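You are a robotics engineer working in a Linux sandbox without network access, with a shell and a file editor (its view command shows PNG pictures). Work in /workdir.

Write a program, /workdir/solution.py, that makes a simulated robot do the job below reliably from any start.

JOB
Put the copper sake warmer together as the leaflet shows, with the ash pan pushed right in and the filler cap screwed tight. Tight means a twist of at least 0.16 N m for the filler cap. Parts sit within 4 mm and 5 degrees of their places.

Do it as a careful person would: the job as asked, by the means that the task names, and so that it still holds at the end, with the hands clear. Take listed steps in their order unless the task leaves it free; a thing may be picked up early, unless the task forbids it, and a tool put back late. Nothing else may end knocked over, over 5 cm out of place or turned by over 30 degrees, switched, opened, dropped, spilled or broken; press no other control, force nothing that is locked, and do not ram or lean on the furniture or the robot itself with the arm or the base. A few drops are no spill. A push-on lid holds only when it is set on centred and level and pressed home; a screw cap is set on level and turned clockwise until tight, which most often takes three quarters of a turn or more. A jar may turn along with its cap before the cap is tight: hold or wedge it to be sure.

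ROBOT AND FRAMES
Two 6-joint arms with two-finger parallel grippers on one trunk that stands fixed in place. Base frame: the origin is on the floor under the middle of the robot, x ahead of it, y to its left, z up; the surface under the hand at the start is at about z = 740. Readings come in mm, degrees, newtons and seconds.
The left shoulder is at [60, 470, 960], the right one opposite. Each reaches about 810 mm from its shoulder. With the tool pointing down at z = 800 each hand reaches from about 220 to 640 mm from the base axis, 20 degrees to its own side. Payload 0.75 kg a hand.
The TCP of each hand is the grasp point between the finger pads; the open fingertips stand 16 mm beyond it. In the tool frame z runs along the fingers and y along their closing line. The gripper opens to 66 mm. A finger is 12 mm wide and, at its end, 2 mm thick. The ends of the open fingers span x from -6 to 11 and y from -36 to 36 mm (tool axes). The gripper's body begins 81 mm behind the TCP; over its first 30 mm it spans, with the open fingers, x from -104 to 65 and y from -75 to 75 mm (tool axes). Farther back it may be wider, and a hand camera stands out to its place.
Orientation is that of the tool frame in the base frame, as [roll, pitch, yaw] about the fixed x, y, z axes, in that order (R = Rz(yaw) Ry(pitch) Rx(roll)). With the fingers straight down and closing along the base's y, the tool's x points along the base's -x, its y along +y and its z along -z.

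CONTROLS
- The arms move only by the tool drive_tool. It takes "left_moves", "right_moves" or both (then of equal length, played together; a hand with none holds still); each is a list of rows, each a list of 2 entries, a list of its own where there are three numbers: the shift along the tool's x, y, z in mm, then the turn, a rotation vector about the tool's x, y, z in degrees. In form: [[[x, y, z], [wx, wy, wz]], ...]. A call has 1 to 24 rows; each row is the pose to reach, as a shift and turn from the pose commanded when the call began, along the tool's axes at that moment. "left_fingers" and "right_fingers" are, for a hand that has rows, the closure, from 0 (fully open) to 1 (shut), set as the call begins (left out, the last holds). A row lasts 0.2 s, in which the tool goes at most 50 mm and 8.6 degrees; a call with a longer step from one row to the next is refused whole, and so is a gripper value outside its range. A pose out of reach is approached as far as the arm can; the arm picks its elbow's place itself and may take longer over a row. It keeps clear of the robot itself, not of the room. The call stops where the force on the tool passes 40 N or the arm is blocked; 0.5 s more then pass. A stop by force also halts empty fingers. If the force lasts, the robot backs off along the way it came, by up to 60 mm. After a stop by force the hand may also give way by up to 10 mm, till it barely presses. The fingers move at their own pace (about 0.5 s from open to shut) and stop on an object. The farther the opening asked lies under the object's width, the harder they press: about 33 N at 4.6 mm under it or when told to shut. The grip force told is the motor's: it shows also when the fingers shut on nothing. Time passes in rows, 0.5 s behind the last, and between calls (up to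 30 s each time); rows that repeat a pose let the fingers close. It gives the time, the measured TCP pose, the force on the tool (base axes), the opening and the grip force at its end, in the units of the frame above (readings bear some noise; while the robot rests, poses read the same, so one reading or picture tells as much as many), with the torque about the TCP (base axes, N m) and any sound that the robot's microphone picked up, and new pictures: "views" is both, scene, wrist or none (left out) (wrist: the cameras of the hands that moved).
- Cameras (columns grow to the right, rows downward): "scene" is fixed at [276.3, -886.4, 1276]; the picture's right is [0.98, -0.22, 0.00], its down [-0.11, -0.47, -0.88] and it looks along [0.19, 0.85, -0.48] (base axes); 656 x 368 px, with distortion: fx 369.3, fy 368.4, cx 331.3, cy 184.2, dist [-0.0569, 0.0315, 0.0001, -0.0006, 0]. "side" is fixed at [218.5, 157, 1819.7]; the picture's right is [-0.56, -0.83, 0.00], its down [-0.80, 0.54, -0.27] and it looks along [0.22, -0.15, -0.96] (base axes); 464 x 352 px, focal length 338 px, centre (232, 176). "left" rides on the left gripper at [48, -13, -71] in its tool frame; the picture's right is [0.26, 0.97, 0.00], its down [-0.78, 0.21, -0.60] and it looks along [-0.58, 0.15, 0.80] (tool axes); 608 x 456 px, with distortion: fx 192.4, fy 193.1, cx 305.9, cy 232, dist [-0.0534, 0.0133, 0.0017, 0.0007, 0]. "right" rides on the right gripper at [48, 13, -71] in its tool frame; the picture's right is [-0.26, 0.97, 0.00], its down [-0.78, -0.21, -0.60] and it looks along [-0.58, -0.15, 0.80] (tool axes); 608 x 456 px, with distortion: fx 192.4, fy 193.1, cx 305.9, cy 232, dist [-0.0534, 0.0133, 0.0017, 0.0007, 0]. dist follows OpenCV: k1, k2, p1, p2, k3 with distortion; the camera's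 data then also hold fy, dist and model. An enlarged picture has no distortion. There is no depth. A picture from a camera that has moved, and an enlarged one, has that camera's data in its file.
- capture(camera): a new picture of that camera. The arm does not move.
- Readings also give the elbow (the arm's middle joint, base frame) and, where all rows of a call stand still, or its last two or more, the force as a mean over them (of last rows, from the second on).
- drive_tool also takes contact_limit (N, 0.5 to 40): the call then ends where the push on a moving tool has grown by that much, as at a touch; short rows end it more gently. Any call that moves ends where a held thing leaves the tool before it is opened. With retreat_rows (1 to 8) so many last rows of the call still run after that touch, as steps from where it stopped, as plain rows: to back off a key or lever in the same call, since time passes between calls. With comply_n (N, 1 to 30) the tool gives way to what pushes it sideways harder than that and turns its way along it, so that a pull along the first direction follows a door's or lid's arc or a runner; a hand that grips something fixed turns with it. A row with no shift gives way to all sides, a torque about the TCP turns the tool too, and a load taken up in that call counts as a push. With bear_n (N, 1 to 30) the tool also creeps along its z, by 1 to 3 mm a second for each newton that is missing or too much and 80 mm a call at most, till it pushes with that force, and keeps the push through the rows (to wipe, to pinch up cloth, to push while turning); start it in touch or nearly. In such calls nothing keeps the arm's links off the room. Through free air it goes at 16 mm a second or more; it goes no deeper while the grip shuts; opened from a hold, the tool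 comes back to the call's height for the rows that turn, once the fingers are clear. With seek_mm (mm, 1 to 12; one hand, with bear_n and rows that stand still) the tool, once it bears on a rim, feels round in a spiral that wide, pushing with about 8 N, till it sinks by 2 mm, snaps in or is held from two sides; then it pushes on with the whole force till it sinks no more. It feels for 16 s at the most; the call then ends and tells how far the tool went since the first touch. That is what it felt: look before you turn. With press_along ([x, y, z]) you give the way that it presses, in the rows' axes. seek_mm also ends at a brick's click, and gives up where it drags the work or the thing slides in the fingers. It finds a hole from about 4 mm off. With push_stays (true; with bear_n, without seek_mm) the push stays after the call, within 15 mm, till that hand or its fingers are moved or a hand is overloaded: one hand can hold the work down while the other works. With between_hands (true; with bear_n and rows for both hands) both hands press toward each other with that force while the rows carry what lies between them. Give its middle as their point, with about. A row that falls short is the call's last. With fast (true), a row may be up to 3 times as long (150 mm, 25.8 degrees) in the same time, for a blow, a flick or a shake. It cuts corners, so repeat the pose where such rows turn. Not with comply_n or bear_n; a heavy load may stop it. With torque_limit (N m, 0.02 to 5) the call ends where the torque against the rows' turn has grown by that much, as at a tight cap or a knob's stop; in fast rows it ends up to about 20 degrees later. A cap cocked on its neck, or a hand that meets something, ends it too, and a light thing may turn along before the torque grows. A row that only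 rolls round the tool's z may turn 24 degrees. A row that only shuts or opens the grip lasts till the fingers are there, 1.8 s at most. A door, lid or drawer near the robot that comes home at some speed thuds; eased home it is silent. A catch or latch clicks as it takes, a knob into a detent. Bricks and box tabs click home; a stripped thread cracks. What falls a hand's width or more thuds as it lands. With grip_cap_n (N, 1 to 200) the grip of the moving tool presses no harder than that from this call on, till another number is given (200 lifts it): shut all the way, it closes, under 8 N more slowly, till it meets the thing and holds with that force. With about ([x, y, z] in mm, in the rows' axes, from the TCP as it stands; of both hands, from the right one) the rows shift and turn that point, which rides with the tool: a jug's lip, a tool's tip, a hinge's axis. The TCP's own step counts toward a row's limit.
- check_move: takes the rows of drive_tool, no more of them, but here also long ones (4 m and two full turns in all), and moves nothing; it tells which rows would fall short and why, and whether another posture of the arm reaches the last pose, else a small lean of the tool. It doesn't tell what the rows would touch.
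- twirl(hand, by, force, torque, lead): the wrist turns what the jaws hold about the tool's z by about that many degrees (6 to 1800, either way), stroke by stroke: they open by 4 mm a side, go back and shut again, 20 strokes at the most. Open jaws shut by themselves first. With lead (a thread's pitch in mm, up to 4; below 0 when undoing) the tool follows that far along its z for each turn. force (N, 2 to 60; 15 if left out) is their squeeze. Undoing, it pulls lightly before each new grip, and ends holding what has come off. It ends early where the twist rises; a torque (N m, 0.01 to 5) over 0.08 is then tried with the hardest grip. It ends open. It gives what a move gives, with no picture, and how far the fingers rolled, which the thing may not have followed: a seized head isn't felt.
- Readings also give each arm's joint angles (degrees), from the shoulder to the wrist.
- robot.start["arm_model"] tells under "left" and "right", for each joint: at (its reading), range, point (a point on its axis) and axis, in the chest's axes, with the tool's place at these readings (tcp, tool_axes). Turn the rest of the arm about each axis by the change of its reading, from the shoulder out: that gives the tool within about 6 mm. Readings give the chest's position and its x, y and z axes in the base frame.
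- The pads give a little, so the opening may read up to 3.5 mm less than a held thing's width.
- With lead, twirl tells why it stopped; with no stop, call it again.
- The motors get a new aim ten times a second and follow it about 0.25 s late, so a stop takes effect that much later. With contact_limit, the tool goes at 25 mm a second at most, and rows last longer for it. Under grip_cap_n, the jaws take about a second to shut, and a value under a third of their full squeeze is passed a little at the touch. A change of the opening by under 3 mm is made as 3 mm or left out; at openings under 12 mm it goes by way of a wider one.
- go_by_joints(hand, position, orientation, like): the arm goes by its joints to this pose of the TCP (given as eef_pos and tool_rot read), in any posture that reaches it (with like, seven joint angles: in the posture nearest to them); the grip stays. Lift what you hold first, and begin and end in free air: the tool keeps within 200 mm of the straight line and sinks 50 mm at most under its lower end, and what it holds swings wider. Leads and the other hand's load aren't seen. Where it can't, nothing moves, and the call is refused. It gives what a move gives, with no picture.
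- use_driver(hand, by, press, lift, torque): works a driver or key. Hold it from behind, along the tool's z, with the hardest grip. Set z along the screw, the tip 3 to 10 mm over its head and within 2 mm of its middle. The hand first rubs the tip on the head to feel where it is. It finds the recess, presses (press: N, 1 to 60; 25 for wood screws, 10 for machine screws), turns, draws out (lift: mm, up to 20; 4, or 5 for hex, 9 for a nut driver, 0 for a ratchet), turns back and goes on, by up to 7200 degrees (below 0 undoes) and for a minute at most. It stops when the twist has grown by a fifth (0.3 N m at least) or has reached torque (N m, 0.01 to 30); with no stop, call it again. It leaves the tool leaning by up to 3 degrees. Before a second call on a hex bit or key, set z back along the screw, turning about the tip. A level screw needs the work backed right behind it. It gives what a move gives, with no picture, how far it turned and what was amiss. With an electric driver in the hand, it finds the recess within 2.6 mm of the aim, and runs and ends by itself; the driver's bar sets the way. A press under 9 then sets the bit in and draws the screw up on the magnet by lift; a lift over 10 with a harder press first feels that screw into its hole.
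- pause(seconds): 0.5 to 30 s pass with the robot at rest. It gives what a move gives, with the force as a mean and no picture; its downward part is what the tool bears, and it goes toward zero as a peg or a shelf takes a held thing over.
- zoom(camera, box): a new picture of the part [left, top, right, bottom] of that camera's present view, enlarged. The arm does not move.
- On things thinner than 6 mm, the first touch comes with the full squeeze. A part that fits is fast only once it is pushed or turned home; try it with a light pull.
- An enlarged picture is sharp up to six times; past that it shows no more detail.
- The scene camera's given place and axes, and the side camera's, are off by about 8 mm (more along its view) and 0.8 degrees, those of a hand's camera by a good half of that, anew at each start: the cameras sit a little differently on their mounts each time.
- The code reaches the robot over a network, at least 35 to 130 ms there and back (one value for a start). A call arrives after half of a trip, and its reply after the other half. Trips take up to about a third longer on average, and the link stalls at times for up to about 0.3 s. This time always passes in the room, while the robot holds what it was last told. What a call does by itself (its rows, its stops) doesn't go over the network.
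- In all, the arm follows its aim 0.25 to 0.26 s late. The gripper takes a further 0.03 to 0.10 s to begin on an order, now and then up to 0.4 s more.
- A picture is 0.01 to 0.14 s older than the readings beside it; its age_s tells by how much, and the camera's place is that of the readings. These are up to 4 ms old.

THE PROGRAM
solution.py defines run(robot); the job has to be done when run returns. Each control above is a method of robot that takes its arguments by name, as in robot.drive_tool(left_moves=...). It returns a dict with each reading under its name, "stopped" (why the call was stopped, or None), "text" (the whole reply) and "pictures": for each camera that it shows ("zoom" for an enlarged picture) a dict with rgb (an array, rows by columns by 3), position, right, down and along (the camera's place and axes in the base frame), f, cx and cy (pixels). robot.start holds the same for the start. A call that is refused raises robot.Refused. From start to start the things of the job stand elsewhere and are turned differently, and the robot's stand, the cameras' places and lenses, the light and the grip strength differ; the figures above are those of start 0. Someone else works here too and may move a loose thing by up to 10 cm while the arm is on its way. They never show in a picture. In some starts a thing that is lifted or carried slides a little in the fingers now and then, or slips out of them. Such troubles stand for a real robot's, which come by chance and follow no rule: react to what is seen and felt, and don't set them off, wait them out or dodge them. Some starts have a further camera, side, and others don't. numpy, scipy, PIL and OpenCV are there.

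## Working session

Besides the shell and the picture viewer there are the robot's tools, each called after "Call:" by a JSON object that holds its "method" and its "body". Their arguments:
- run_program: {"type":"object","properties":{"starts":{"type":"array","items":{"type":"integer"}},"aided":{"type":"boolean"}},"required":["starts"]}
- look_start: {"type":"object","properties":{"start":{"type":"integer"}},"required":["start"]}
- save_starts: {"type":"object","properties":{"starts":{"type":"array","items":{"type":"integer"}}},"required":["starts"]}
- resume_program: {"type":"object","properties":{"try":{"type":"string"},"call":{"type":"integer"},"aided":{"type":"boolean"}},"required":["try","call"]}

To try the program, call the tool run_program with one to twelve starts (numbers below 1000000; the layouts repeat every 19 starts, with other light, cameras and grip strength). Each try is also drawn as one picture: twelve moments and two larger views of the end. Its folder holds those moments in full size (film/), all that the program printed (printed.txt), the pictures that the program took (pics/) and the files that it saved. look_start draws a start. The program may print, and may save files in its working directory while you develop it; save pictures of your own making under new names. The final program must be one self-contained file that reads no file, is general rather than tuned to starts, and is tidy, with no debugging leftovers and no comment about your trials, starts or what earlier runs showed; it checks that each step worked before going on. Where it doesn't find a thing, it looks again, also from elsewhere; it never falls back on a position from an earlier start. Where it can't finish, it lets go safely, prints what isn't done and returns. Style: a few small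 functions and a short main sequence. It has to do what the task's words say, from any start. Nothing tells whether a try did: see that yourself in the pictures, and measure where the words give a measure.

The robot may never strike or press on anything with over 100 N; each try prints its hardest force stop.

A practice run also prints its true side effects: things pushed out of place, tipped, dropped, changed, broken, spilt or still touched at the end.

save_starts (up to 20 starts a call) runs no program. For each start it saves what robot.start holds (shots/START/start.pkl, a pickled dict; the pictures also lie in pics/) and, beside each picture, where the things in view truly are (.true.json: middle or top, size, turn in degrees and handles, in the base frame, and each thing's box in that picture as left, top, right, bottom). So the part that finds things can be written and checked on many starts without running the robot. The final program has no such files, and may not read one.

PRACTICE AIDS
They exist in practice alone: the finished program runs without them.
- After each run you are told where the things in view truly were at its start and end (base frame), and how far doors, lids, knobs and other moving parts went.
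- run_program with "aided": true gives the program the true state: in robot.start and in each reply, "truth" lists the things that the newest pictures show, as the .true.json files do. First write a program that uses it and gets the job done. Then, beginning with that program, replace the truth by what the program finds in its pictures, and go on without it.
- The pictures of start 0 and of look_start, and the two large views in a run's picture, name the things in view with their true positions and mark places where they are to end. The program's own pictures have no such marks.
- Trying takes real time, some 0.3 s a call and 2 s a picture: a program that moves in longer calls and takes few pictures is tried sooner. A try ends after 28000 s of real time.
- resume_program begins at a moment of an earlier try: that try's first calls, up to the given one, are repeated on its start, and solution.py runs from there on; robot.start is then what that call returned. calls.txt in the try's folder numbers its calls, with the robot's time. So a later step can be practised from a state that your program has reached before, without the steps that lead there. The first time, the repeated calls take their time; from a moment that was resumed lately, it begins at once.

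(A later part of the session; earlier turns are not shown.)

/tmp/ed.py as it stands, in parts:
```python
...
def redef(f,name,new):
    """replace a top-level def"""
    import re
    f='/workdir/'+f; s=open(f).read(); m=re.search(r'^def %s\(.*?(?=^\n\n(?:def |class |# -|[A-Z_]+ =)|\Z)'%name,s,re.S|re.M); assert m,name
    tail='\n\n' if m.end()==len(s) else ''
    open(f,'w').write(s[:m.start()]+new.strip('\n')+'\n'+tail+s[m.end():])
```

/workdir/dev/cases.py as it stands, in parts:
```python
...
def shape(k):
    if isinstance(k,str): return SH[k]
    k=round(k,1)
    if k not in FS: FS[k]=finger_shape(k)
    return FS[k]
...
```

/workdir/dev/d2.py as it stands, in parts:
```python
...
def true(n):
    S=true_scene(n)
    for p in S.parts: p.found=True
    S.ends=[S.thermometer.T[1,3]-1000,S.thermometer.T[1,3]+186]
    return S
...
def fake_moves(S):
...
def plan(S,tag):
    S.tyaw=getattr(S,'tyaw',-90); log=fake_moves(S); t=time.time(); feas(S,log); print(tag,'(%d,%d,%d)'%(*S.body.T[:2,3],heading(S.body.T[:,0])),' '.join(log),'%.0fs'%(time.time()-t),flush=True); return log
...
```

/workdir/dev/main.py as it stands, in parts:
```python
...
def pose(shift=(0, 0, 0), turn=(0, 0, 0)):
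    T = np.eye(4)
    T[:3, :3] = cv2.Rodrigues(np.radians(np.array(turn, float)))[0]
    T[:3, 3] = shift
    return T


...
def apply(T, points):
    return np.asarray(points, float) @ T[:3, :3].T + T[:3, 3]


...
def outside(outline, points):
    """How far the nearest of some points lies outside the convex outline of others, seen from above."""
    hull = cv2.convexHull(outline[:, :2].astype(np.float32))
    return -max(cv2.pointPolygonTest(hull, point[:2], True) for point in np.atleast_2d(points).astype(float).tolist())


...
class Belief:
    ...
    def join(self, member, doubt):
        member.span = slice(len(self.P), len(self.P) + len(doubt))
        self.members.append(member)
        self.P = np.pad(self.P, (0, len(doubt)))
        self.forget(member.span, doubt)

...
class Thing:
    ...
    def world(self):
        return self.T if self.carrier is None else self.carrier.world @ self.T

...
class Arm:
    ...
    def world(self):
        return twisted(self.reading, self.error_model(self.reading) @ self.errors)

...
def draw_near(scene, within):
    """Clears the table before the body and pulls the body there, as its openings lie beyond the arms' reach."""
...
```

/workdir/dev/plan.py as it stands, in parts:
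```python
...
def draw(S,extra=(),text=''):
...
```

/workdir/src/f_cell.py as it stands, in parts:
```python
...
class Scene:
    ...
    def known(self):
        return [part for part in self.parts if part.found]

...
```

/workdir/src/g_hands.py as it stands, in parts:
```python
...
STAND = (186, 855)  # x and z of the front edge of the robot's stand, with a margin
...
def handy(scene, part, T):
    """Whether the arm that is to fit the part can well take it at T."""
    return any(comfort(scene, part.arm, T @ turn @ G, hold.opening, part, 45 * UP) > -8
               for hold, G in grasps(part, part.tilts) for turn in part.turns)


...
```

```bash
cd /workdir && cat src/a_geometry.py src/d_belief.py; cat dev/d2.py; cat dev/d3.py
```

```text
"""Puts the copper sake warmer together with two soft arms and their hand cameras.

Lengths are in mm and angles in degrees. A pose is a 4 x 4 matrix; a twist is a shift and a
rotation vector. Every part is known by its edges. One Kalman filter holds the poses of the parts
together with the errors of the arms' readings, and each picture corrects both.
"""
import itertools
from collections import namedtuple
from functools import partial

import cv2
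import numpy as np
from numpy.linalg import inv, norm, solve
from scipy.spatial import ConvexHull
from scipy.spatial.transform import Rotation

TABLE = 740.0
UP = np.array([0.0, 0.0, 1.0])
TILTS, STEEP_TILTS = range(0, 50, 5), range(0, 70, 5)
RANDOM = np.random.default_rng(0)


class Setback(Exception):
    """Something did not go as it should."""


class Missing(Setback):
    def __init__(self, part):
        super().__init__(f"the {part.name} is not where it was")
        self.part = part


# ---------------------------------------------------------------- geometry

def pose(shift=(0, 0, 0), turn=(0, 0, 0)):
    T = np.eye(4)
    T[:3, :3] = cv2.Rodrigues(np.radians(np.array(turn, float)))[0]
    T[:3, 3] = shift
    return T


def rotvec(T):
    return Rotation.from_matrix(T[:3, :3]).as_rotvec(degrees=True)


def apply(T, points):
    return np.asarray(points, float) @ T[:3, :3].T + T[:3, 3]


def unit(v):
    return v / (norm(v, axis=-1, keepdims=True) + 1e-9)


def heading(v):
    return np.degrees(np.arctan2(v[1], v[0]))


def tilt_of(T):
    return np.degrees(np.arccos(-T[2, 2].clip(-1, 1)))


def nudge(d):
    return pose(d[:3], d[3:])


def gap(A, B):
    """The twist from A to B, in the axes of A."""
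    D = inv(A) @ B
    return np.r_[D[:3, 3], rotvec(D)]


def twist(A, B):
    """The twist from A to B, in base axes."""
    return np.r_[B[:3, 3] - A[:3, 3], rotvec(B @ inv(A))]


def twisted(T, d):
    out = pose(turn=d[3:]) @ T
    out[:3, 3] = T[:3, 3] + d[:3]
    return out


def raised(T, height):
    return pose(UP * height) @ T


def adjoint(T):
    """Maps a twist in the frame T to the same motion in the frame above it."""
    R = T[:3, :3]
    return np.block([[R, np.radians(np.cross(T[:3, 3], R.T).T)], [0 * R, R]])


def around(point, reach):
    return point + reach * np.vstack([np.eye(3), -np.eye(3)])


def outside(outline, points):
    """How far the nearest of some points lies outside the convex outline of others, seen from above."""
    hull = cv2.convexHull(outline[:, :2].astype(np.float32))
    return -max(cv2.pointPolygonTest(hull, point[:2], True) for point in np.atleast_2d(points).astype(float).tolist())


def best(scored):
    """The pair of a score and a choice with the highest score."""
    return max(scored, key=lambda pair: pair[0], default=(-np.inf, None))


# ---------------------------------------------------------------- what is where

class Belief:
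    """A Kalman filter over the errors of all its members."""

    def __init__(self):
        self.P, self.members = np.zeros((0, 0)), []

    def join(self, member, doubt):
        member.span = slice(len(self.P), len(self.P) + len(doubt))
        self.members.append(member)
        self.P = np.pad(self.P, (0, len(doubt)))
        self.forget(member.span, doubt)

    def forget(self, span, doubt, keep=0.0):
        self.P[span] *= keep
        self.P[:, span] *= keep
        self.P[span, span] += (1 - keep ** 2) * np.diag(np.square(doubt, dtype=float))

    def learn(self, G, d, information, flaws):
        """Takes in a fit that moved a pose by the twist d. G: how the pose depends on the errors.

        flaws is the covariance of what even a sharp picture may be off by.
        """
        spread = G @ self.P @ G.T + 1e-9 * np.eye(6)
        gain = self.P @ G.T @ inv(np.eye(6) + information @ (spread + flaws))
        correction = gain @ (inv(spread) + information) @ d
        self.P = self.P - gain @ information @ G @ self.P
        self.P = (self.P + self.P.T) / 2
        for member in self.members:
            member.correct(correction[member.span])


class Thing:
    """A rigid thing with a pose in the frame of what carries it, or in the base frame."""

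    def __init__(self, belief, shape, carrier=None, T=pose(), doubt=(0,) * 6):
        self.belief, self.shape, self.carrier, self.T = belief, shape, carrier, T
        belief.join(self, doubt)

    @property
    def world(self):
        return self.T if self.carrier is None else self.carrier.world @ self.T

    def influence(self):
        """How the thing moves in the base frame with each error of the filter."""
        G = np.zeros((6, len(self.belief.P))) if self.carrier is None else self.carrier.influence()
        G[:, self.span] += adjoint(self.world)
        return G

    def correct(self, d):
        self.T = self.T @ nudge(d)

    def put(self, world, doubt, carrier=None):
        self.carrier, self.T = carrier, world if carrier is None else inv(carrier.world) @ world
        self.belief.forget(self.span, doubt)


class Part(Thing):
    """A part, which the given arm is to fit with its fingers at one of the tilts.

    level: height of the top edges; period: the turn after which it looks the same, 0 if round;
    foot: how high it stands over the table.
    """

    def __init__(self, name, arm, shape, level, holds, period=0, foot=0, tilts=TILTS):
        super().__init__(arm.belief, shape)
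        self.name, self.arm, self.holds, self.tilts = name, arm, holds, tilts
        self.level, self.period, self.foot = level, period, foot
        self.turns = [pose(turn=UP * yaw) for yaw in range(0, 360, period or 15)]
        self.radius, self.height = norm(shape.corners[:, :2], axis=1).max(), shape.corners[:, 2].max()
        self.found, self.seated, self.hold, self.origin = False, shape, None, None

    @property
    def corners(self):
        return apply(self.world, self.shape.corners)

    def clearance(self, points):
        """How far points of the base frame keep off the part and the room under it."""
        return self.shape.distance(np.maximum(apply(inv(self.world), points), (-np.inf, -np.inf, self.level - 2)))

    def loosen(self, doubt):
        """Allows for a small move: on the table a slide, elsewhere also a lean."""
        free = 0.02 if self.carrier is None else 1
        spread = doubt * np.array([1, 1, free, free, free, bool(self.period) * min(1, 60 / self.radius)])
        self.belief.P[self.span, self.span] += np.diag(spread ** 2)

    def stand(self, world, doubt):
        """Says that the part stands on the table at about this pose."""
        upright = pose((*world[:2, 3], TABLE + self.foot), UP * heading(world[:, 0]))
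        loose = 2 if self.foot else 0.1
        self.put(upright, (doubt, doubt, 2 * loose, loose, loose, min(doubt, 6) if self.period else 0.01))


from d1 import *
import sys
def true(n):
    S=true_scene(n)
    for p in S.parts: p.found=True
    S.ends=[S.thermometer.T[1,3]-1000,S.thermometer.T[1,3]+186]
    return S
def feas(S,log):
    def seat(scene,part,host,place,depth,corner=0*UP):
        arm,tilts=part.arm,part.tilts
        goals=[host.world@place@t for t in part.turns]; hover=host.world[:3,:3]@((depth+25)*UP-45*corner) if np.isscalar(depth) else depth
        e,c=choose_grasp(S,arm,part,goals,hover,tilts)
        if e==-np.inf and not part.foot:
            log.append('ASIDE'); M.set_aside(S,part,pan_lane(S.body.world)); e,c=choose_grasp(S,arm,part,goals,hover,tilts)
        log.append('%s:%s'%(part.name[:2],'NONE' if e==-np.inf else '%.0f/t%.0f'%(-e,np.degrees(np.arccos(-c[1][2,2])))))
        part.put(host.world@place,[1]*6,host)
    M.seat=seat
    M.slide_in=lambda S:seat(S,S.pan,S.body,pose((FIRE_HOLE,-47.4,12.6)),S.body.world[:3,:3]@[0,-120,60])
    def st(S):
        S.thermometer.T=pose(S.thermometer.T[:3,3],UP*S.tyaw); seat(S,S.thermometer,S.cover,pose((*PROBE_HOLE,-59.7)),69.7)
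    M.stand_thermometer=st
    M.screw_on=lambda S:seat(S,S.cap,S.body,pose((NECK,0,127)),11)
    for k,(n,f) in enumerate(M.steps(S)):
        if k: f()
def fake_moves(S):
    log=[]
    def pick_up(scene,arm,part,goals,hover,tilts=TILTS):
        e,(part.hold,G)=choose_grasp(scene,arm,part,goals,hover,tilts); part.carrier=arm; part.T=inv(G); log.append(arm.name[0]+part.name[:2]+'%d'%round(np.degrees(np.arccos(-G[2,2])))+'(%.0f)'%-e)
    def put_down(scene,part,goals):
        arm=part.carrier
        part.stand(best((comfort(scene, arm, g @ inv(part.T), part.hold.opening, part, 25*UP), g) for g in goals)[1],1)
    def pull(scene,arm,hold,grasp,shift):
        S.body.T=slid(S.body.T,hold.point,shift); log.append('%s%d'%(arm.name[0].upper(),S.body.holds.index(hold)))
    M.pick_up=pick_up; M.put_down=put_down; M.pull=pull
    return log
def plan(S,tag):
    S.tyaw=getattr(S,'tyaw',-90); log=fake_moves(S); t=time.time(); feas(S,log); print(tag,'(%d,%d,%d)'%(*S.body.T[:2,3],heading(S.body.T[:,0])),' '.join(log),'%.0fs'%(time.time()-t),flush=True); return log
if __name__=='__main__':
  for n in map(int,sys.argv[1:] or range(19)): plan(true(n),n)
"""planning on mixed layouts"""
from d2 import *
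BASE=[true(n) for n in range(19)]
def mixed(seed):
    R=np.random.default_rng(seed); S=true(int(R.integers(19)))
    placed=[]
    for k in sorted(range(len(S.parts)),key=lambda k:(not S.parts[k].foot,-S.parts[k].radius)):
        p=S.parts[k]
        for _ in range(300):
            T=BASE[R.integers(19)].parts[k].T
            if not p.foot: T=pose((*R.normal(0,10,2),0))@T@pose(turn=UP*R.normal(0,4 if k==0 else 10))
            p.stand(T,1)
            if all(min(outside(q.corners,p.corners),outside(p.corners,q.corners))>15 for q in placed): break
        else: return None
        placed.append(p)
    S.tyaw=R.uniform(-180,180) if 0 else -90
    return S
if __name__=='__main__':
    for s in range(int(sys.argv[1]),int(sys.argv[2])):
        S=mixed(s)
        if S: plan(S,s)
```

```bash
cd /workdir && cat src/b_shapes.py src/c_vision.py
```

```text
# ---------------------------------------------------------------- shapes

class Shape:
    """Edge points with their steps along the edge, round rods, and convex solids that hide things."""

    def __init__(self, step=2.5):
        self.step, self.solids = step, []
        self.edges, self.rods, self.corners = np.zeros((0, 6)), np.zeros((0, 8)), np.zeros((0, 3))

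    def line(self, *points, r=0, taper=0):
        for a, b in zip(np.array(points, float), np.array(points[1:], float)):
            n = int(norm(b - a) / self.step) + 1
            gone = (np.arange(n)[:, None] + 0.5) / n * (b - a)
            along = np.c_[a + gone, np.tile((b - a) / n, (n, 1))]
            if r:
                self.rods = np.vstack([self.rods, np.c_[along, r + taper * norm(gone, axis=1), np.full(n, taper)]])
            else:
                self.edges = np.vstack([self.edges, along])
        return self

    def ring(self, r, z, x=0, y=0):
        a = np.linspace(0, 2 * np.pi, max(12, int(2 * np.pi * r / self.step)), endpoint=False)
        c, s = r * np.cos(a), r * np.sin(a)
        self.edges = np.vstack([self.edges, np.c_[x + c, y + s, z + 0 * a, -s * a[1], c * a[1], 0 * a]])
        return self

    def rect(self, x0, x1, y0, y1, z, r=0):
        return self.line((x0, y0, z), (x1, y0, z), (x1, y1, z), (x0, y1, z), (x0, y0, z), r=r)

    def panel(self, x0, x1, y, z0, z1):
        return self.line((x0, y, z0), (x1, y, z0), (x1, y, z1), (x0, y, z1), (x0, y, z0))

    def solid(self, points):
        self.corners = np.vstack([self.corners, points])
        self.solids.append(np.unique(ConvexHull(points).equations.round(4), axis=0))
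        return self

    def block(self, x0, x1, y0, y1, z0, z1):
        return self.solid(list(itertools.product((x0, x1), (y0, y1), (z0, z1))))

    def box(self, x0, x1, y0, y1, z0, z1, foot=True):
        for x, y in itertools.product((x0, x1), (y0, y1)):
            self.line((x, y, z0), (x, y, z1))
        if foot:
            self.rect(x0, x1, y0, y1, z0)
        return self.rect(x0, x1, y0, y1, z1).block(x0, x1, y0, y1, z0, z1)

    def rounded(self, x0, x1, y0, y1, z0, z1, r):
        x0, x1, y0, y1, z0, z1 = x0 + r, x1 - r, y0 + r, y1 - r, z0 + r, z1 - r
        for x, y in itertools.product((x0, x1), (y0, y1)):
            self.line((x, y, z0), (x, y, z1), r=r)
        self.rect(x0, x1, y0, y1, z0, r).rect(x0, x1, y0, y1, z1, r)
        return self.solid(np.vstack([around(corner, r) for corner in itertools.product((x0, x1), (y0, y1), (z0, z1))]))

    def drum(self, r, z0, z1, x=0, y=0, taper=0):
        self.line((x, y, z0), (x, y, z1), r=r, taper=taper)
        a, ends = np.arange(20) * np.pi / 10, ((r, z0), (r + taper * (z1 - z0), z1))
        return self.solid(np.vstack([np.c_[x + r * np.cos(a), y + r * np.sin(a), z + 0 * a] for r, z in ends]))

    def stress(self, feature):
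        """Adds the edges of a small feature so often that it counts beside the long ones."""
        self.edges, self.rods = np.vstack([self.edges] + [feature.edges] * 4), np.vstack([self.rods] + [feature.rods] * 4)
        return self

    def outline(self, eye):
        """The edge points, with the rods' sides as they are seen from eye."""
        points, steps, r, taper = np.hsplit(self.rods, [3, 6, 7])
        aside, rise = np.cross(unit(steps), eye - points), (unit(steps) * (eye - points)).sum(1, keepdims=True)
        lean = np.clip((r + taper * rise) / norm(aside, axis=1, keepdims=True), -1, 1)
        sides = [lean * np.cross(unit(aside), unit(steps)) + side * np.sqrt(1 - lean ** 2) * unit(aside) for side in (1, -1)]
        flare = taper * norm(steps, axis=1, keepdims=True)
        return np.vstack([self.edges] + [np.c_[points + r * out, steps + flare * out] for out in sides])

    def distance(self, points):
        return np.min([(points @ planes[:, :3].T + planes[:, 3]).max(1) for planes in self.solids], 0)

    def hides(self, points, eye, margin):
        hidden = np.zeros(len(points), bool)
        for planes in self.solids:
            a = points @ planes[:, :3].T + planes[:, 3] - margin
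            b = planes[:, :3] @ eye + planes[:, 3] - margin
            t = a / (a - b + 1e-12)
            enter = np.where(a > 0, np.where(b > 0, 2, t), 0).max(1)
            hidden |= enter < np.where((b > 0) & (a <= 0), t, 1).min(1)
        return hidden


FIRE_HOLE, NECK, BATH, TOP = -72.0, 165.5, 52.1, 126.0
LEGS = list(itertools.product((-22, 22), (-50.1, 50.1)))
WELLS, PROBE_HOLE = ((-33, 23.7), (33, 23.7)), (36, -37.3)


def body_shape():
    shape = Shape(4).box(-125.2, 125.2, -70, 70, 0, TOP, foot=False).rect(-12.2, 116.6, -61.9, 61.9, TOP)
    shape.ring(28.7, TOP, FIRE_HOLE).panel(-107.8, -36.3, -70, 11.4, 38.7)
    shape.panel(17, 87.1, -70, 49.3, 85.3).panel(19.3, 84.8, -70, 51.6, 83)
    for x, y in LEGS:
        shape.ring(3.4, TOP, FIRE_HOLE + x, y)
    shape.drum(10.5, TOP, 137, NECK).ring(9.4, 138.2, NECK).drum(15, 121, TOP, NECK).ring(15, TOP, NECK)
    return shape.block(125, NECK + 13, -12, 12, 70, 121)


def pan_shape():
    shape = Shape().rect(-32.1, 32.1, -19.2, 70.6, 24.6).panel(-31.8, 31.8, 77.3, 0, 24.6)
    for x, z in itertools.product((-35.4, 35.4), (0, 24.6)):
        shape.line((x, -22.6, z), (x, 74, z))
    plan = ((35.4, -22.6), (35.4, 74), (31.8, 77.3))
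    shape.solid([(side * x, y, z) for side in (-1, 1) for x, y in plan for z in (0, 24.6)])
    return shape.box(-40, 40, -25.4, -22.6, 0, 30.8).rounded(-8, 8, -70, -25.4, 0, 24.1, 2.9)


def pot_shape():
    return Shape().drum(28, 1, 75.5).ring(28, 75.5).ring(23.3, 76).ring(28, 1)


def briquette_shape():
    return Shape().drum(22.1, 0, 45.7).ring(22.1, 45.7).ring(22.1, 0).ring(2.8, 45.7)


def grill_shape():
    shape = Shape().box(-27, 27, -56, 56, 54, 64).rect(-22, 22, -45.1, 45.1, 64)
    for x, y in LEGS:
        shape.drum(2.85, 0.5, 54, x, y).ring(2.4, 0.5, x, y)
    return shape


def cover_shape(seated=False):
    """The rim of the seated cover is copper on copper and does not show."""
    shape = (Shape.block if seated else Shape.box)(Shape(), -68.8, 68.8, -66.9, 66.9, 7.6, 10)
    shape.rounded(-44, -1.2, -35.9, -22.3, 10, 33.3, 2.5).ring(24.8, 10, *WELLS[0]).ring(24.8, 10, *WELLS[1])
    return shape.stress(Shape().ring(3, 10, *PROBE_HOLE))


def beaker_shape():
    return Shape().drum(24, 1.5, 115.7).ring(24, 115.7).ring(21, 116).ring(24, 1.5)


def lid_shape():
    return Shape(2).drum(25, 7, 11).ring(25, 7).ring(25, 11).ring(23, 13).drum(7, 13, 27).ring(7, 13).ring(6, 29)


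def thermometer_shape():
    shape = Shape(2).drum(18, 70, 83).ring(17.8, 70).ring(18, 83).ring(15.8, 84).drum(2.45, 4, 70)
    return shape.stress(Shape().drum(0.6, 0, 4, taper=0.46)).block(-0.5, 0.5, -0.5, 0.5, 0, 4)


def cap_shape():
    return Shape(2).drum(15.9, 1, 17).ring(15.9, 1).ring(15.9, 17).ring(13.9, 19)


def finger_shape(opening):
    shape = Shape(1.5)
    for side in (-1, 1):
        def at(x, y, z):
            return x, side * (opening / 2 + y), z
        shape.line(at(-15.9, 3.5, -24.6), at(-2.8, 0, 16.4), at(7.3, 0, 16.4), at(16.1, 3.1, -24.6))
        shape.line(at(7.3, 1.1, 16.4), at(16.4, 17.3, -24.6))
        section = ((7.2, 16.3, 0.1, 1), (-2.7, 16.3, 0.1, 1), (19, -39, 4.4, 22.5), (-20, -39, 4.9, 22.5))
        shape.solid([at(x, y, z) for x, z, inner, outer in section for y in (inner, outer)])
        shape.solid([at(x, y, z) for x in (-25, 25) for y in (6, 32) for z in (-85, -42)])
    return shape.block(-30, 30, -75, 75, -125, -81)


def hand_points(opening):
    """Points on the outside of the fingers, the gripper's body, the camera and the wrist."""
    fingers = [(2 + x * (5 + 0.27 * back), side * (opening / 2 + y * (1 + 0.4 * back)), 16 - back)
               for back, x, y, side in itertools.product(range(0, 90, 11), (-1, 1), (0, 1), (-1, 1))]
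    return np.array([*fingers, *itertools.product((-30, -10, 10, 30), range(-77, 78, 22), (-79, -103, -125)),
                     *itertools.product((48, 68), (-25, 0, 25), (-68, -95)),
                     *itertools.product(range(-106, -40, 15), range(-30, 31, 15), [-92]),
                     *itertools.product((-35, 35), (-35, 0, 35), range(-210, -140, 30))])


# ---------------------------------------------------------------- pictures

class View:
    """An undistorted picture, with the arm's reading at that moment."""

    def __init__(self, picture, arm):
        self.rgb, self.f, self.centre = picture["rgb"], picture["f"], np.array([picture["cx"], picture["cy"]])
        self.size = np.array(self.rgb.shape[1::-1])
        self.tone = cv2.GaussianBlur(np.log(self.rgb.astype(np.float32) + 25), (0, 0), 0.8)
        self.arm, self.reading, self.fields = arm, arm.latest, {}
        self.T = arm.camera.world

    def pixels(self, points):
        return points[..., :2] / np.maximum(points[..., 2:], 1) * self.f + self.centre

    def contains(self, points):
        pixels = self.pixels(points)
        return (points[..., 2] > 15) & (pixels > 3).all(-1) & (pixels < self.size - 4).all(-1)

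    def shows(self, points):
        """Whether points of the base frame lie in the picture, short of the fingers."""
        points = apply(inv(self.T), points)
        return self.contains(points) & (points[..., 1] < -0.1 * points[..., 2])

    def field(self, blur):
        if blur not in self.fields:
            self.fields[blur] = edge_field(self.tone, blur)
        return self.fields[blur]

    def linearise(self, edges, T):
        """The pixels of edge points, the normals and weights there, and the pixels' change with a twist of T."""
        points = apply(T, edges[:, :3])
        slope = np.concatenate([np.tile(np.eye(2), (len(points), 1, 1)), -points[:, :2, None] / points[:, 2:, None]], 2)
        slope = slope * self.f / points[:, 2:, None] @ T[:3, :3]
        tangents = (slope @ edges[:, 3:, None])[..., 0]
        change = np.concatenate([slope, np.radians(np.cross(edges[:, None, :3], slope))], 2)
        return self.pixels(points), unit(tangents[:, ::-1] * [1, -1]), np.minimum(1, norm(tangents, axis=1) / 5), change


def sample(image, pixels):
    return cv2.remap(image, pixels.astype(np.float32), None, cv2.INTER_LINEAR, borderMode=cv2.BORDER_REPLICATE)


def doubled(normals):
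    """Directions with their angle doubled, so that opposite ones count alike."""
    return np.stack([normals[..., 0] ** 2 - normals[..., 1] ** 2, 2 * normals[..., 0] * normals[..., 1]], -1)


def edge_field(tone, blur):
    smooth = cv2.GaussianBlur(tone, (0, 0), blur)
    gradient = np.stack([cv2.Sobel(smooth, -1, 1, 0), cv2.Sobel(smooth, -1, 0, 1)], -1) / 8
    return doubled(gradient).sum(2) / ((gradient ** 2).sum((2, 3))[..., None] + 0.0015 / blur ** 1.5)


def visible(view, shape, T, screens):
    """The edge points of a shape at T, in the camera's frame, that none of the screens hides."""
    eye = inv(T)[:3, 3]
    edges = shape.outline(eye)
    edges = edges[view.contains(apply(T, edges[:, :3]))]
    edges = edges[~shape.hides(edges[:, :3], eye, -0.15)]
    for screen, back in screens:
        edges = edges[~screen.hides(apply(back @ T, edges[:, :3]), back[:3, 3], 1.5)]
    return edges


def guesses(view, edges, T, spread, count):
    """Twists of T, drawn from the covariance spread, at which the edges lie best on the picture's."""
    pixels, normals, weights, change = view.linearise(edges[::len(edges) // 150 + 1], T)
    scatter = np.linalg.cholesky(spread + 1e-9 * np.eye(6))
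    change = change @ scatter
    blurred = np.sqrt((change ** 2).sum((1, 2)).mean())
    leaders = np.zeros((1, 6))
    for width in (1.2, 0.4, 0.15):
        drawn = np.vstack([leaders, np.resize(leaders, (1500, 6)) + RANDOM.normal(0, width, (1500, 6))])
        field = view.field(int(np.clip(blurred * width / 7, 1, 4)))
        found = sample(field, pixels + (drawn @ change.reshape(-1, 6).T).reshape(len(drawn), -1, 2))
        merit = np.einsum("ijk,jk->i", found, doubled(normals) * weights[:, None]) / weights.sum() - 0.002 * (drawn ** 2).sum(1)
        leaders = drawn[np.argsort(-merit)[:300]]
        across = leaders @ np.einsum("ij,ijk->ki", normals, change)
        kept = [0]
        for k in range(len(leaders)):
            if len(kept) < 15 and abs(across[kept] - across[k]).mean(1).min() > 2:
                kept.append(k)
        leaders = leaders[kept]
    return leaders[:count] @ scatter.T


def edge_peaks(view, pixels, normals, reach):
    """Places and strengths of the picture's edges along each normal."""
    steps = np.arange(-reach - 2, reach + 3)[:, None] * normals[:, None] + pixels[:, None]
    aside = normals[:, None, ::-1] * [1, -1]
    left, right = (sum(sample(view.tone, steps + side * k * aside) for k in (0.7, 2.3)) / 2 for side in (-1, 1))
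    slope = norm((left + right)[:, 2:] - (left + right)[:, :-2], axis=2) / 4
    slant = norm(left - right, axis=2)[:, 2:-2] / 3
    a, b, c = slope[:, :-2], slope[:, 1:-1], slope[:, 2:]
    peak = (b >= a) & (b > c)
    places = np.arange(-reach, reach + 1) + peak * 0.5 * (a - c) / np.minimum(a - 2 * b + c, -1e-9)
    return places, peak * b ** 2 / (b ** 2 + 0.02 ** 2 + 5 * slant ** 2)


def fit(view, edges, T, prior, spread, scales):
    """Pulls the edges onto the picture's. Gives the pose, the share that matches, and the information won."""
    stiffness = inv(spread + 1e-9 * np.eye(6))
    fine = max(0.7, 0.25 * view.f / np.median(apply(T, edges[:, :3])[:, 2]))
    for scale in np.array(scales) * fine:
        pixels, normals, weights, change = view.linearise(edges, T)
        places, strengths = edge_peaks(view, pixels, normals, int(2.5 * scale) + 2)
        J, d, pull = np.einsum("ij,ijk->ik", normals, change), np.zeros(6), stiffness @ gap(T, prior)
        for _ in range(4):
            miss = places - (J @ d)[:, None]
            near = strengths * np.exp(-0.5 * (miss / scale) ** 2)
            weighted = J.T * weights / (near.sum(1) + 0.25) / (3 * scale ** 2)
            information = weighted * near.sum(1) @ J
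            d = solve(stiffness + information, pull + weighted @ (near * places).sum(1))
        T = T @ nudge(d)
    matched = (strengths * np.exp(-0.5 * (miss / (1.4 * fine)) ** 2)).max(1)
    facing = weights[:, None] * (1.1 + doubled(normals) @ unit(np.array([[1, 0], [1, 1], [0, 1], [-1, 1]])).T)
    facing = np.c_[facing, 2.2 * weights[:, None] - facing]
    return T, (np.average(matched, weights=weights) + (matched @ facing / facing.sum(0)).min()) / 2, information


def best_fit(view, shape, prior, spread, screens, least=25):
    """The best of several fits round the prior, or None if too few of the shape's edge points are in view."""
    edges = visible(view, shape, prior, screens)
    if len(edges) < least:
        return None
    scales = np.minimum((3, 2, 1.3, 1), 1 + np.sqrt(np.trace(spread[:3, :3])) / 2)
    fits = [fit(view, edges, prior @ nudge(d), prior, spread, scales) for d in guesses(view, edges, prior, spread, 4)]
    stiffness = inv(spread + 1e-9 * np.eye(6))
    T = max(fits, key=lambda f: f[1] - 0.002 * gap(prior, f[0]) @ stiffness @ gap(prior, f[0]))[0]
    edges = visible(view, shape, T, screens)
    return fit(view, edges, T, prior, spread, (1.3, 1, 1)) if len(edges) >= least else None


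def top_view(views, height, corner, size, blur):
    """The views' edges laid onto a level plane, in cells of 2 mm."""
    x, y = np.meshgrid(*(corner[k] + 2.0 * np.arange(size[k]) for k in (0, 1)))
    grid = np.stack([x, y, 0 * x + height], -1)
    total, count = 0, 0
    for view in views:
        points = apply(inv(view.T), grid)
        weight = view.shows(grid) * np.minimum(1, view.f / 0.7 / np.maximum(points[..., 2], 1)) ** 2
        total = total + weight[..., None] * edge_field(sample(view.tone, view.pixels(points)), blur)
        count = count + weight[..., None]
    return (total / (count + 0.5)).astype(np.float32)


def table_ends(views, taken):
    """The y of the first long edge on either side of some points on the table."""
    strength, y = -top_view(views, TABLE, (260, -900), (170, 900), 3)[..., 0].mean(1).clip(None, 0), np.arange(-900, 900, 2)
    sides = y < taken[:, 1].min() - 50, y > taken[:, 1].max() + 50
    return [min(y[side & (strength >= 0.6 * strength[side].max())], key=abs) for side in sides]


def spots(views, part, corner, size, blur=1):
    """Poses on the table where the part's top edges show in the views, the best first."""
    field = top_view(views, TABLE + part.foot + part.level, corner, size, blur)
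    edges = part.shape.edges[abs(part.shape.edges[:, 2] - part.level) < 3.5]
    half = int(norm(edges[:, :2], axis=1).max() / 2) + 2
    yaws = np.arange(0, part.period, 120 * blur / half) if part.period else [0]
    merit, turn = np.full(field.shape[:2], -1.0), np.zeros(field.shape[:2])
    for yaw in yaws:
        R = pose(turn=UP * yaw)[:2, :2]
        columns, rows = (edges[:, :2] @ R.T / 2 + half).round().astype(int).T
        kernel = np.zeros((2 * half + 1, 2 * half + 1, 2), np.float32)
        np.add.at(kernel, (rows, columns), -doubled(unit(edges[:, 3:])[:, :2] @ R.T) / len(edges))
        score = sum(cv2.filter2D(field[..., k], -1, kernel[..., k], borderType=cv2.BORDER_CONSTANT) for k in (0, 1))
        turn[score > merit] = yaw
        merit = np.maximum(merit, score)
    rows, columns = np.nonzero(merit == cv2.dilate(merit, np.ones((9, 9))))
    order = np.argsort(-merit[rows, columns])[:25]
    return [(merit[r, c], pose((corner[0] + 2 * c, corner[1] + 2 * r, TABLE + part.foot), UP * turn[r, c]))
            for r, c in zip(rows[order], columns[order])]
```

```bash
cd /workdir && cat dev/d1.py dev/plan.py dev/ed.py; cat /tmp/c3.py; ls runs 2>/dev/null | tail -3; ls
```

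```text
from sv import *
def true_scene(n):
    S=Scene(Fake(pickle.load(open('/workdir/shots/%d/start.pkl'%n,'rb'))))
    for p in S.parts:
        k=[q for q in S.parts if q.name==p.name].index(p); p.stand(truth(TR[n],p.name)[k],1)
    return S
if __name__=='__main__':
  for n in range(19):
    S=true_scene(n); b=S.body; out='%2d (%d,%d,%d) r%d:'%(n,*b.T[:2,3],heading(b.T[:,0]),remoteness(b.T)); t=time.time()
    for k in range(6):
        if remoteness(b.T)<12: break
        m,(arm,hold,G,shift)=best(pulls(S))
        if G is None or m==-np.inf: out+=' NONE'; break
        b.T=slid(b.T,hold.point,shift)
        out+=' | %s h%d t%d (%d,%d)->(%d,%d,%d) r%d'%(arm.name[0],b.holds.index(hold),round(np.degrees(np.arccos(-G[2,2]))),*shift[:2],*b.T[:2,3],heading(b.T[:,0]),remoteness(b.T))
    print(out,'%.0fs'%(time.time()-t))
"""top view of a scene"""
from d1 import *
def draw(S,extra=(),text=''):
    k=0.8; im=np.full((int(650*k),int(1200*k),3),255,np.uint8)
    P=lambda p:np.c_[(600-np.atleast_2d(p)[:,1])*k,(830-np.atleast_2d(p)[:,0])*k].astype(np.int32)
    for x in range(200,801,100): cv2.line(im,tuple(P((x,600))[0]),tuple(P((x,-600))[0]),(230,230,230)); cv2.putText(im,str(x),tuple(P((x,600))[0]),0,.4,(0,0,0))
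    for y in range(-500,501,100): cv2.line(im,tuple(P((180,y))[0]),tuple(P((830,y))[0]),(230,230,230)); cv2.putText(im,str(y),tuple(P((815,y))[0]),0,.4,(0,0,0))
    for p in S.parts:
        cv2.polylines(im,[cv2.convexHull(P(p.corners))],True,(0,0,200) if p.name=='grill' else (0,0,0),1); cv2.putText(im,p.name[:5],tuple(P(p.world[:3,3])[0]),0,.4,(200,0,0))
    for pts in extra:
        for u in P(pts): cv2.circle(im,tuple(u),1,(0,150,0),-1)
    cv2.putText(im,text,(10,im.shape[0]-10),0,.6,(0,0,0))
    return im
if __name__=='__main__':
    import sys
    ims=[]
    for r in sys.argv[1:]:
        S,_=pickle.load(open('/workdir/runs/'+r,'rb')); ims.append(draw(S,text=r)); print(r,S.grill.world[:3,3],heading(S.grill.world[:,0]))
    cv2.imwrite('/tmp/plan.png',np.vstack(ims))
def sub(f,a,b):
    f='/workdir/'+f; s=open(f).read(); assert s.count(a)==1,(f,a,s.count(a)); open(f,'w').write(s.replace(a,b))
def redef(f,name,new):
    """replace a top-level def"""
    import re
    f='/workdir/'+f; s=open(f).read(); m=re.search(r'^def %s\(.*?(?=^\n\n(?:def |class |# -|[A-Z_]+ =)|\Z)'%name,s,re.S|re.M); assert m,name
    tail='\n\n' if m.end()==len(s) else ''
    open(f,'w').write(s[:m.start()]+new.strip('\n')+'\n'+tail+s[m.end():])
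import sys; sys.path.insert(0,'/workdir/dev')
from d3 import *
from plan import draw
ims=[]
for s in map(int,sys.argv[1:]):
    S=mixed(s); ims.append(draw(S,text=str(s))); log=fake_moves(S); M.draw_near(S,12); ims.append(draw(S,text=' '.join(log)))
cv2.imwrite('/tmp/plan.png',np.vstack(ims))
051_start37
051_start38
052_start32
__pycache__
dev
pics
runs
shots
solution.py
src
start0
truth19.pkl
```

```bash
cd /workdir/dev && cat > _e.py <<'EOF'
from ed import *
redef('src/g_hands.py','free_spots','''
def free_spots(scene, part, lane):
    """Places on the table outside the lane, in easy reach of the arm that is to fit the part, each with its turns."""
    others = [(lane, 45)] + [(other.corners, 28) for other in scene.known() if other is not part]

    def free(points):
        on_table = points[:, 0].min() > STAND[0] + 15 and abs(points[:, 1] - np.mean(scene.ends)).max() < np.ptp(scene.ends) / 2 - 10
        return on_table and all(min(outside(outline, points), outside(points, outline)) > room for outline, room in others)

    grid = [np.array((x, y, TABLE)) for x in range(260, 620, 20) for y in range(-700, 700, 20)]
    grid = [spot for spot in grid if 320 < norm((spot - part.arm.shoulder)[:2]) < 540 and outside(lane, spot) > 70]
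    tried = []
    for spot in sorted(grid, key=lambda spot: norm(spot - part.world[:3, 3])):
        if len(tried) < 25 and all(norm(spot - other) > 35 for other in tried):
            goals = [pose(spot, UP * yaw) for yaw in range(0, 360, 15)]
            goals = [goal for goal in goals if free(apply(goal, part.shape.corners))]
            tried += [spot] * bool(goals)
            goals = [goal for goal in goals if handy(scene, part, goal if part.period else goals[0])]
            if goals:
                yield goals
''')
EOF
python3 _e.py && (timeout 550 python3 d2.py 0 1 2 3 4 5 6 7 8 9 > /tmp/d2a.txt 2>&1 & timeout 550 python3 d2.py 10 11 12 13 14 15 16 17 18 > /tmp/d2b.txt 2>&1; wait; cat /tmp/d2a.txt /tmp/d2b.txt)
```

```text
0 (464,11,-107) las5(6) lgr15(4) rbe15(2) rbe15(1) rfi25(9) R3 as:9/t25 fi:4/t15 br:3/t15 gr:2/t15 ba:4/t15 be:4/t30 be:2/t20 be:5/t25 be:2/t15 th:7/t35 fi:6/t0 11s
1 (473,25,-119) las10(6) rbe15(2) rfi15(8) R1 as:8/t25 fi:4/t20 br:3/t15 gr:7/t35 ba:4/t15 be:4/t30 be:2/t20 be:6/t30 be:2/t15 th:6/t25 fi:6/t0 8s
2 (465,5,-109) las15(6) rbe15(2) rbe5(2) lbr10(1) rfi15(7) lgr45(8) R3 as:9/t25 fi:5/t20 br:4/t15 gr:2/t15 ba:5/t15 be:4/t30 be:2/t20 be:5/t25 be:3/t10 th:7/t35 fi:6/t0 11s
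3 (470,24,-104) las0(6) lbe15(3) rbe15(1) lfi30(10) lgr45(9) L0 R1 rba15(2) L0 as:9/t25 fi:4/t15 br:3/t15 gr:3/t15 ba:4/t15 be:4/t35 be:2/t25 be:5/t30 be:2/t15 th:8/t30 fi:6/t0 14s
4 (477,17,-119) las15(8) rbe15(1) rfi15(7) lgr45(8) R3 as:10/t25 fi:5/t20 br:4/t20 gr:3/t15 ba:5/t15 be:4/t30 be:2/t20 be:5/t30 be:2/t15 th:6/t30 fi:9/t0 9s
5 (467,16,-115) las5(6) rbe15(1) rbe15(2) rbe5(2) rfi15(8) R1 as:9/t25 fi:4/t20 br:3/t20 gr:5/t20 ba:4/t15 be:4/t30 be:2/t20 be:5/t25 be:3/t15 th:7/t30 fi:5/t0 11s
6 (475,29,-110) las5(6) rbe15(2) lbr10(1) rfi15(8) R3 as:9/t25 fi:4/t20 br:3/t15 gr:5/t35 ba:5/t20 be:5/t35 be:2/t20 be:5/t30 be:3/t15 th:6/t30 fi:6/t0 8s
7 (468,7,-120) las5(6) rbe15(2) rbe15(1) rfi30(10) lgr45(7) R1 L0 as:9/t25 fi:5/t20 br:4/t20 gr:2/t15 ba:4/t15 be:4/t30 be:1/t15 be:6/t20 be:3/t15 th:6/t30 fi:6/t0 11s
8 (453,7,-117) las15(6) lgr40(8) rfi5(7) R2 as:9/t25 fi:5/t20 br:3/t15 gr:2/t15 ba:4/t15 be:3/t25 be:1/t15 be:3/t20 be:2/t15 th:6/t30 fi:7/t0 6s
9 (475,32,-108) las5(6) rbe15(2) rbe15(1) rfi25(9) R3 as:9/t25 fi:4/t15 br:3/t15 ASIDE lgr45(9) gr:2/t15 ba:5/t20 be:6/t35 be:2/t25 be:5/t30 be:2/t15 th:7/t30 fi:5/t0 13s
10 (467,25,-106) rba15(4) las10(7) lbe15(3) rbe15(1) rfi20(8) L5 L0 as:9/t25 fi:4/t15 br:3/t15 gr:4/t15 ba:4/t15 be:6/t40 be:2/t20 be:5/t30 be:2/t15 th:7/t30 fi:5/t0 13s
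11 (462,3,-114) las10(6) rbe10(1) rbe15(1) rfi15(8) R3 as:9/t25 fi:4/t20 br:4/t20 ASIDE lgr45(8) gr:2/t15 ba:4/t15 be:4/t30 be:1/t15 be:4/t20 be:2/t15 th:7/t30 fi:9/t0 14s
12 (481,22,-119) las15(7) rbe10(2) rfi10(6) lgr45(8) R1 as:9/t25 fi:5/t20 br:4/t20 gr:3/t15 ba:5/t20 be:4/t35 be:2/t20 be:5/t30 be:2/t15 th:6/t30 fi:5/t0 9s
13 (459,27,-104) las0(6) rbe15(2) rbe5(2) rfi30(10) L5 as:9/t25 fi:4/t15 br:3/t15 ASIDE lgr45(8) gr:2/t15 ba:4/t15 be:4/t30 be:3/t35 be:5/t30 be:3/t15 th:7/t30 fi:5/t0 17s
14 (475,28,-111) las10(6) rbe15(2) rbe10(1) rfi15(8) R3 as:9/t25 fi:4/t20 br:3/t15 gr:8/t40 ba:5/t20 be:5/t30 be:3/t30 be:5/t30 be:2/t15 th:6/t30 fi:6/t0 8s
15 (465,26,-115) las0(6) rbe15(1) rfi15(7) lgr45(11) R3 as:9/t25 fi:4/t20 br:3/t15 gr:1/t15 ba:5/t15 be:5/t40 be:2/t20 be:5/t25 be:2/t15 th:6/t25 fi:9/t0 8s
16 (471,2,-116) las5(6) rbe15(1) rbe15(3) rfi15(7) lgr50(10) R1 as:9/t25 fi:5/t20 br:3/t20 gr:1/t15 ba:4/t15 be:4/t30 be:2/t25 be:4/t20 be:3/t15 th:7/t30 fi:6/t0 10s
17 (475,28,-111) las5(6) rbe15(2) rbe10(1) rfi15(8) lgr45(8) R3 as:9/t25 fi:4/t20 br:3/t15 gr:1/t15 ba:5/t15 be:5/t35 be:2/t20 be:5/t30 be:2/t15 th:6/t30 fi:6/t0 11s
18 (474,33,-107) las5(6) rbe15(2) rbe10(1) rfi15(8) R3 as:9/t25 fi:4/t15 br:4/t20 gr:8/t35 ba:5/t20 be:5/t35 be:2/t25 be:5/t30 be:3/t15 th:7/t30 fi:5/t0 8s
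```

```bash
cd /workdir/dev && (timeout 570 python3 d3.py 0 40 > /tmp/d3a.txt 2>&1 & timeout 570 python3 d3.py 40 80 > /tmp/d3b.txt 2>&1; wait; cat /tmp/d3a.txt /tmp/d3b.txt | wc -l; grep -h -E "NONE|Error" /tmp/d3a.txt /tmp/d3b.txt; grep -h -c ASIDE /tmp/d3a.txt /tmp/d3b.txt)
```

```text
80
4
8
```

```bash
cd /workdir/dev && cat > /tmp/c2.py <<'EOF'
import sys; sys.path.insert(0,'/workdir/dev')
from d2 import *
from plan import draw
ims=[]
for s in map(int,sys.argv[1:]):
    S=true(s); log=fake_moves(S); M.draw_near(S,12); ims.append(draw(S,extra=[np.array([(x,e) for x in range(190,800,10) for e in S.ends])],text=str(s)+' '+' '.join(log)))
cv2.imwrite('/tmp/plan.png',np.vstack(ims))
EOF
python3 /tmp/c2.py 1 8 17
```

```text
(no output)
```

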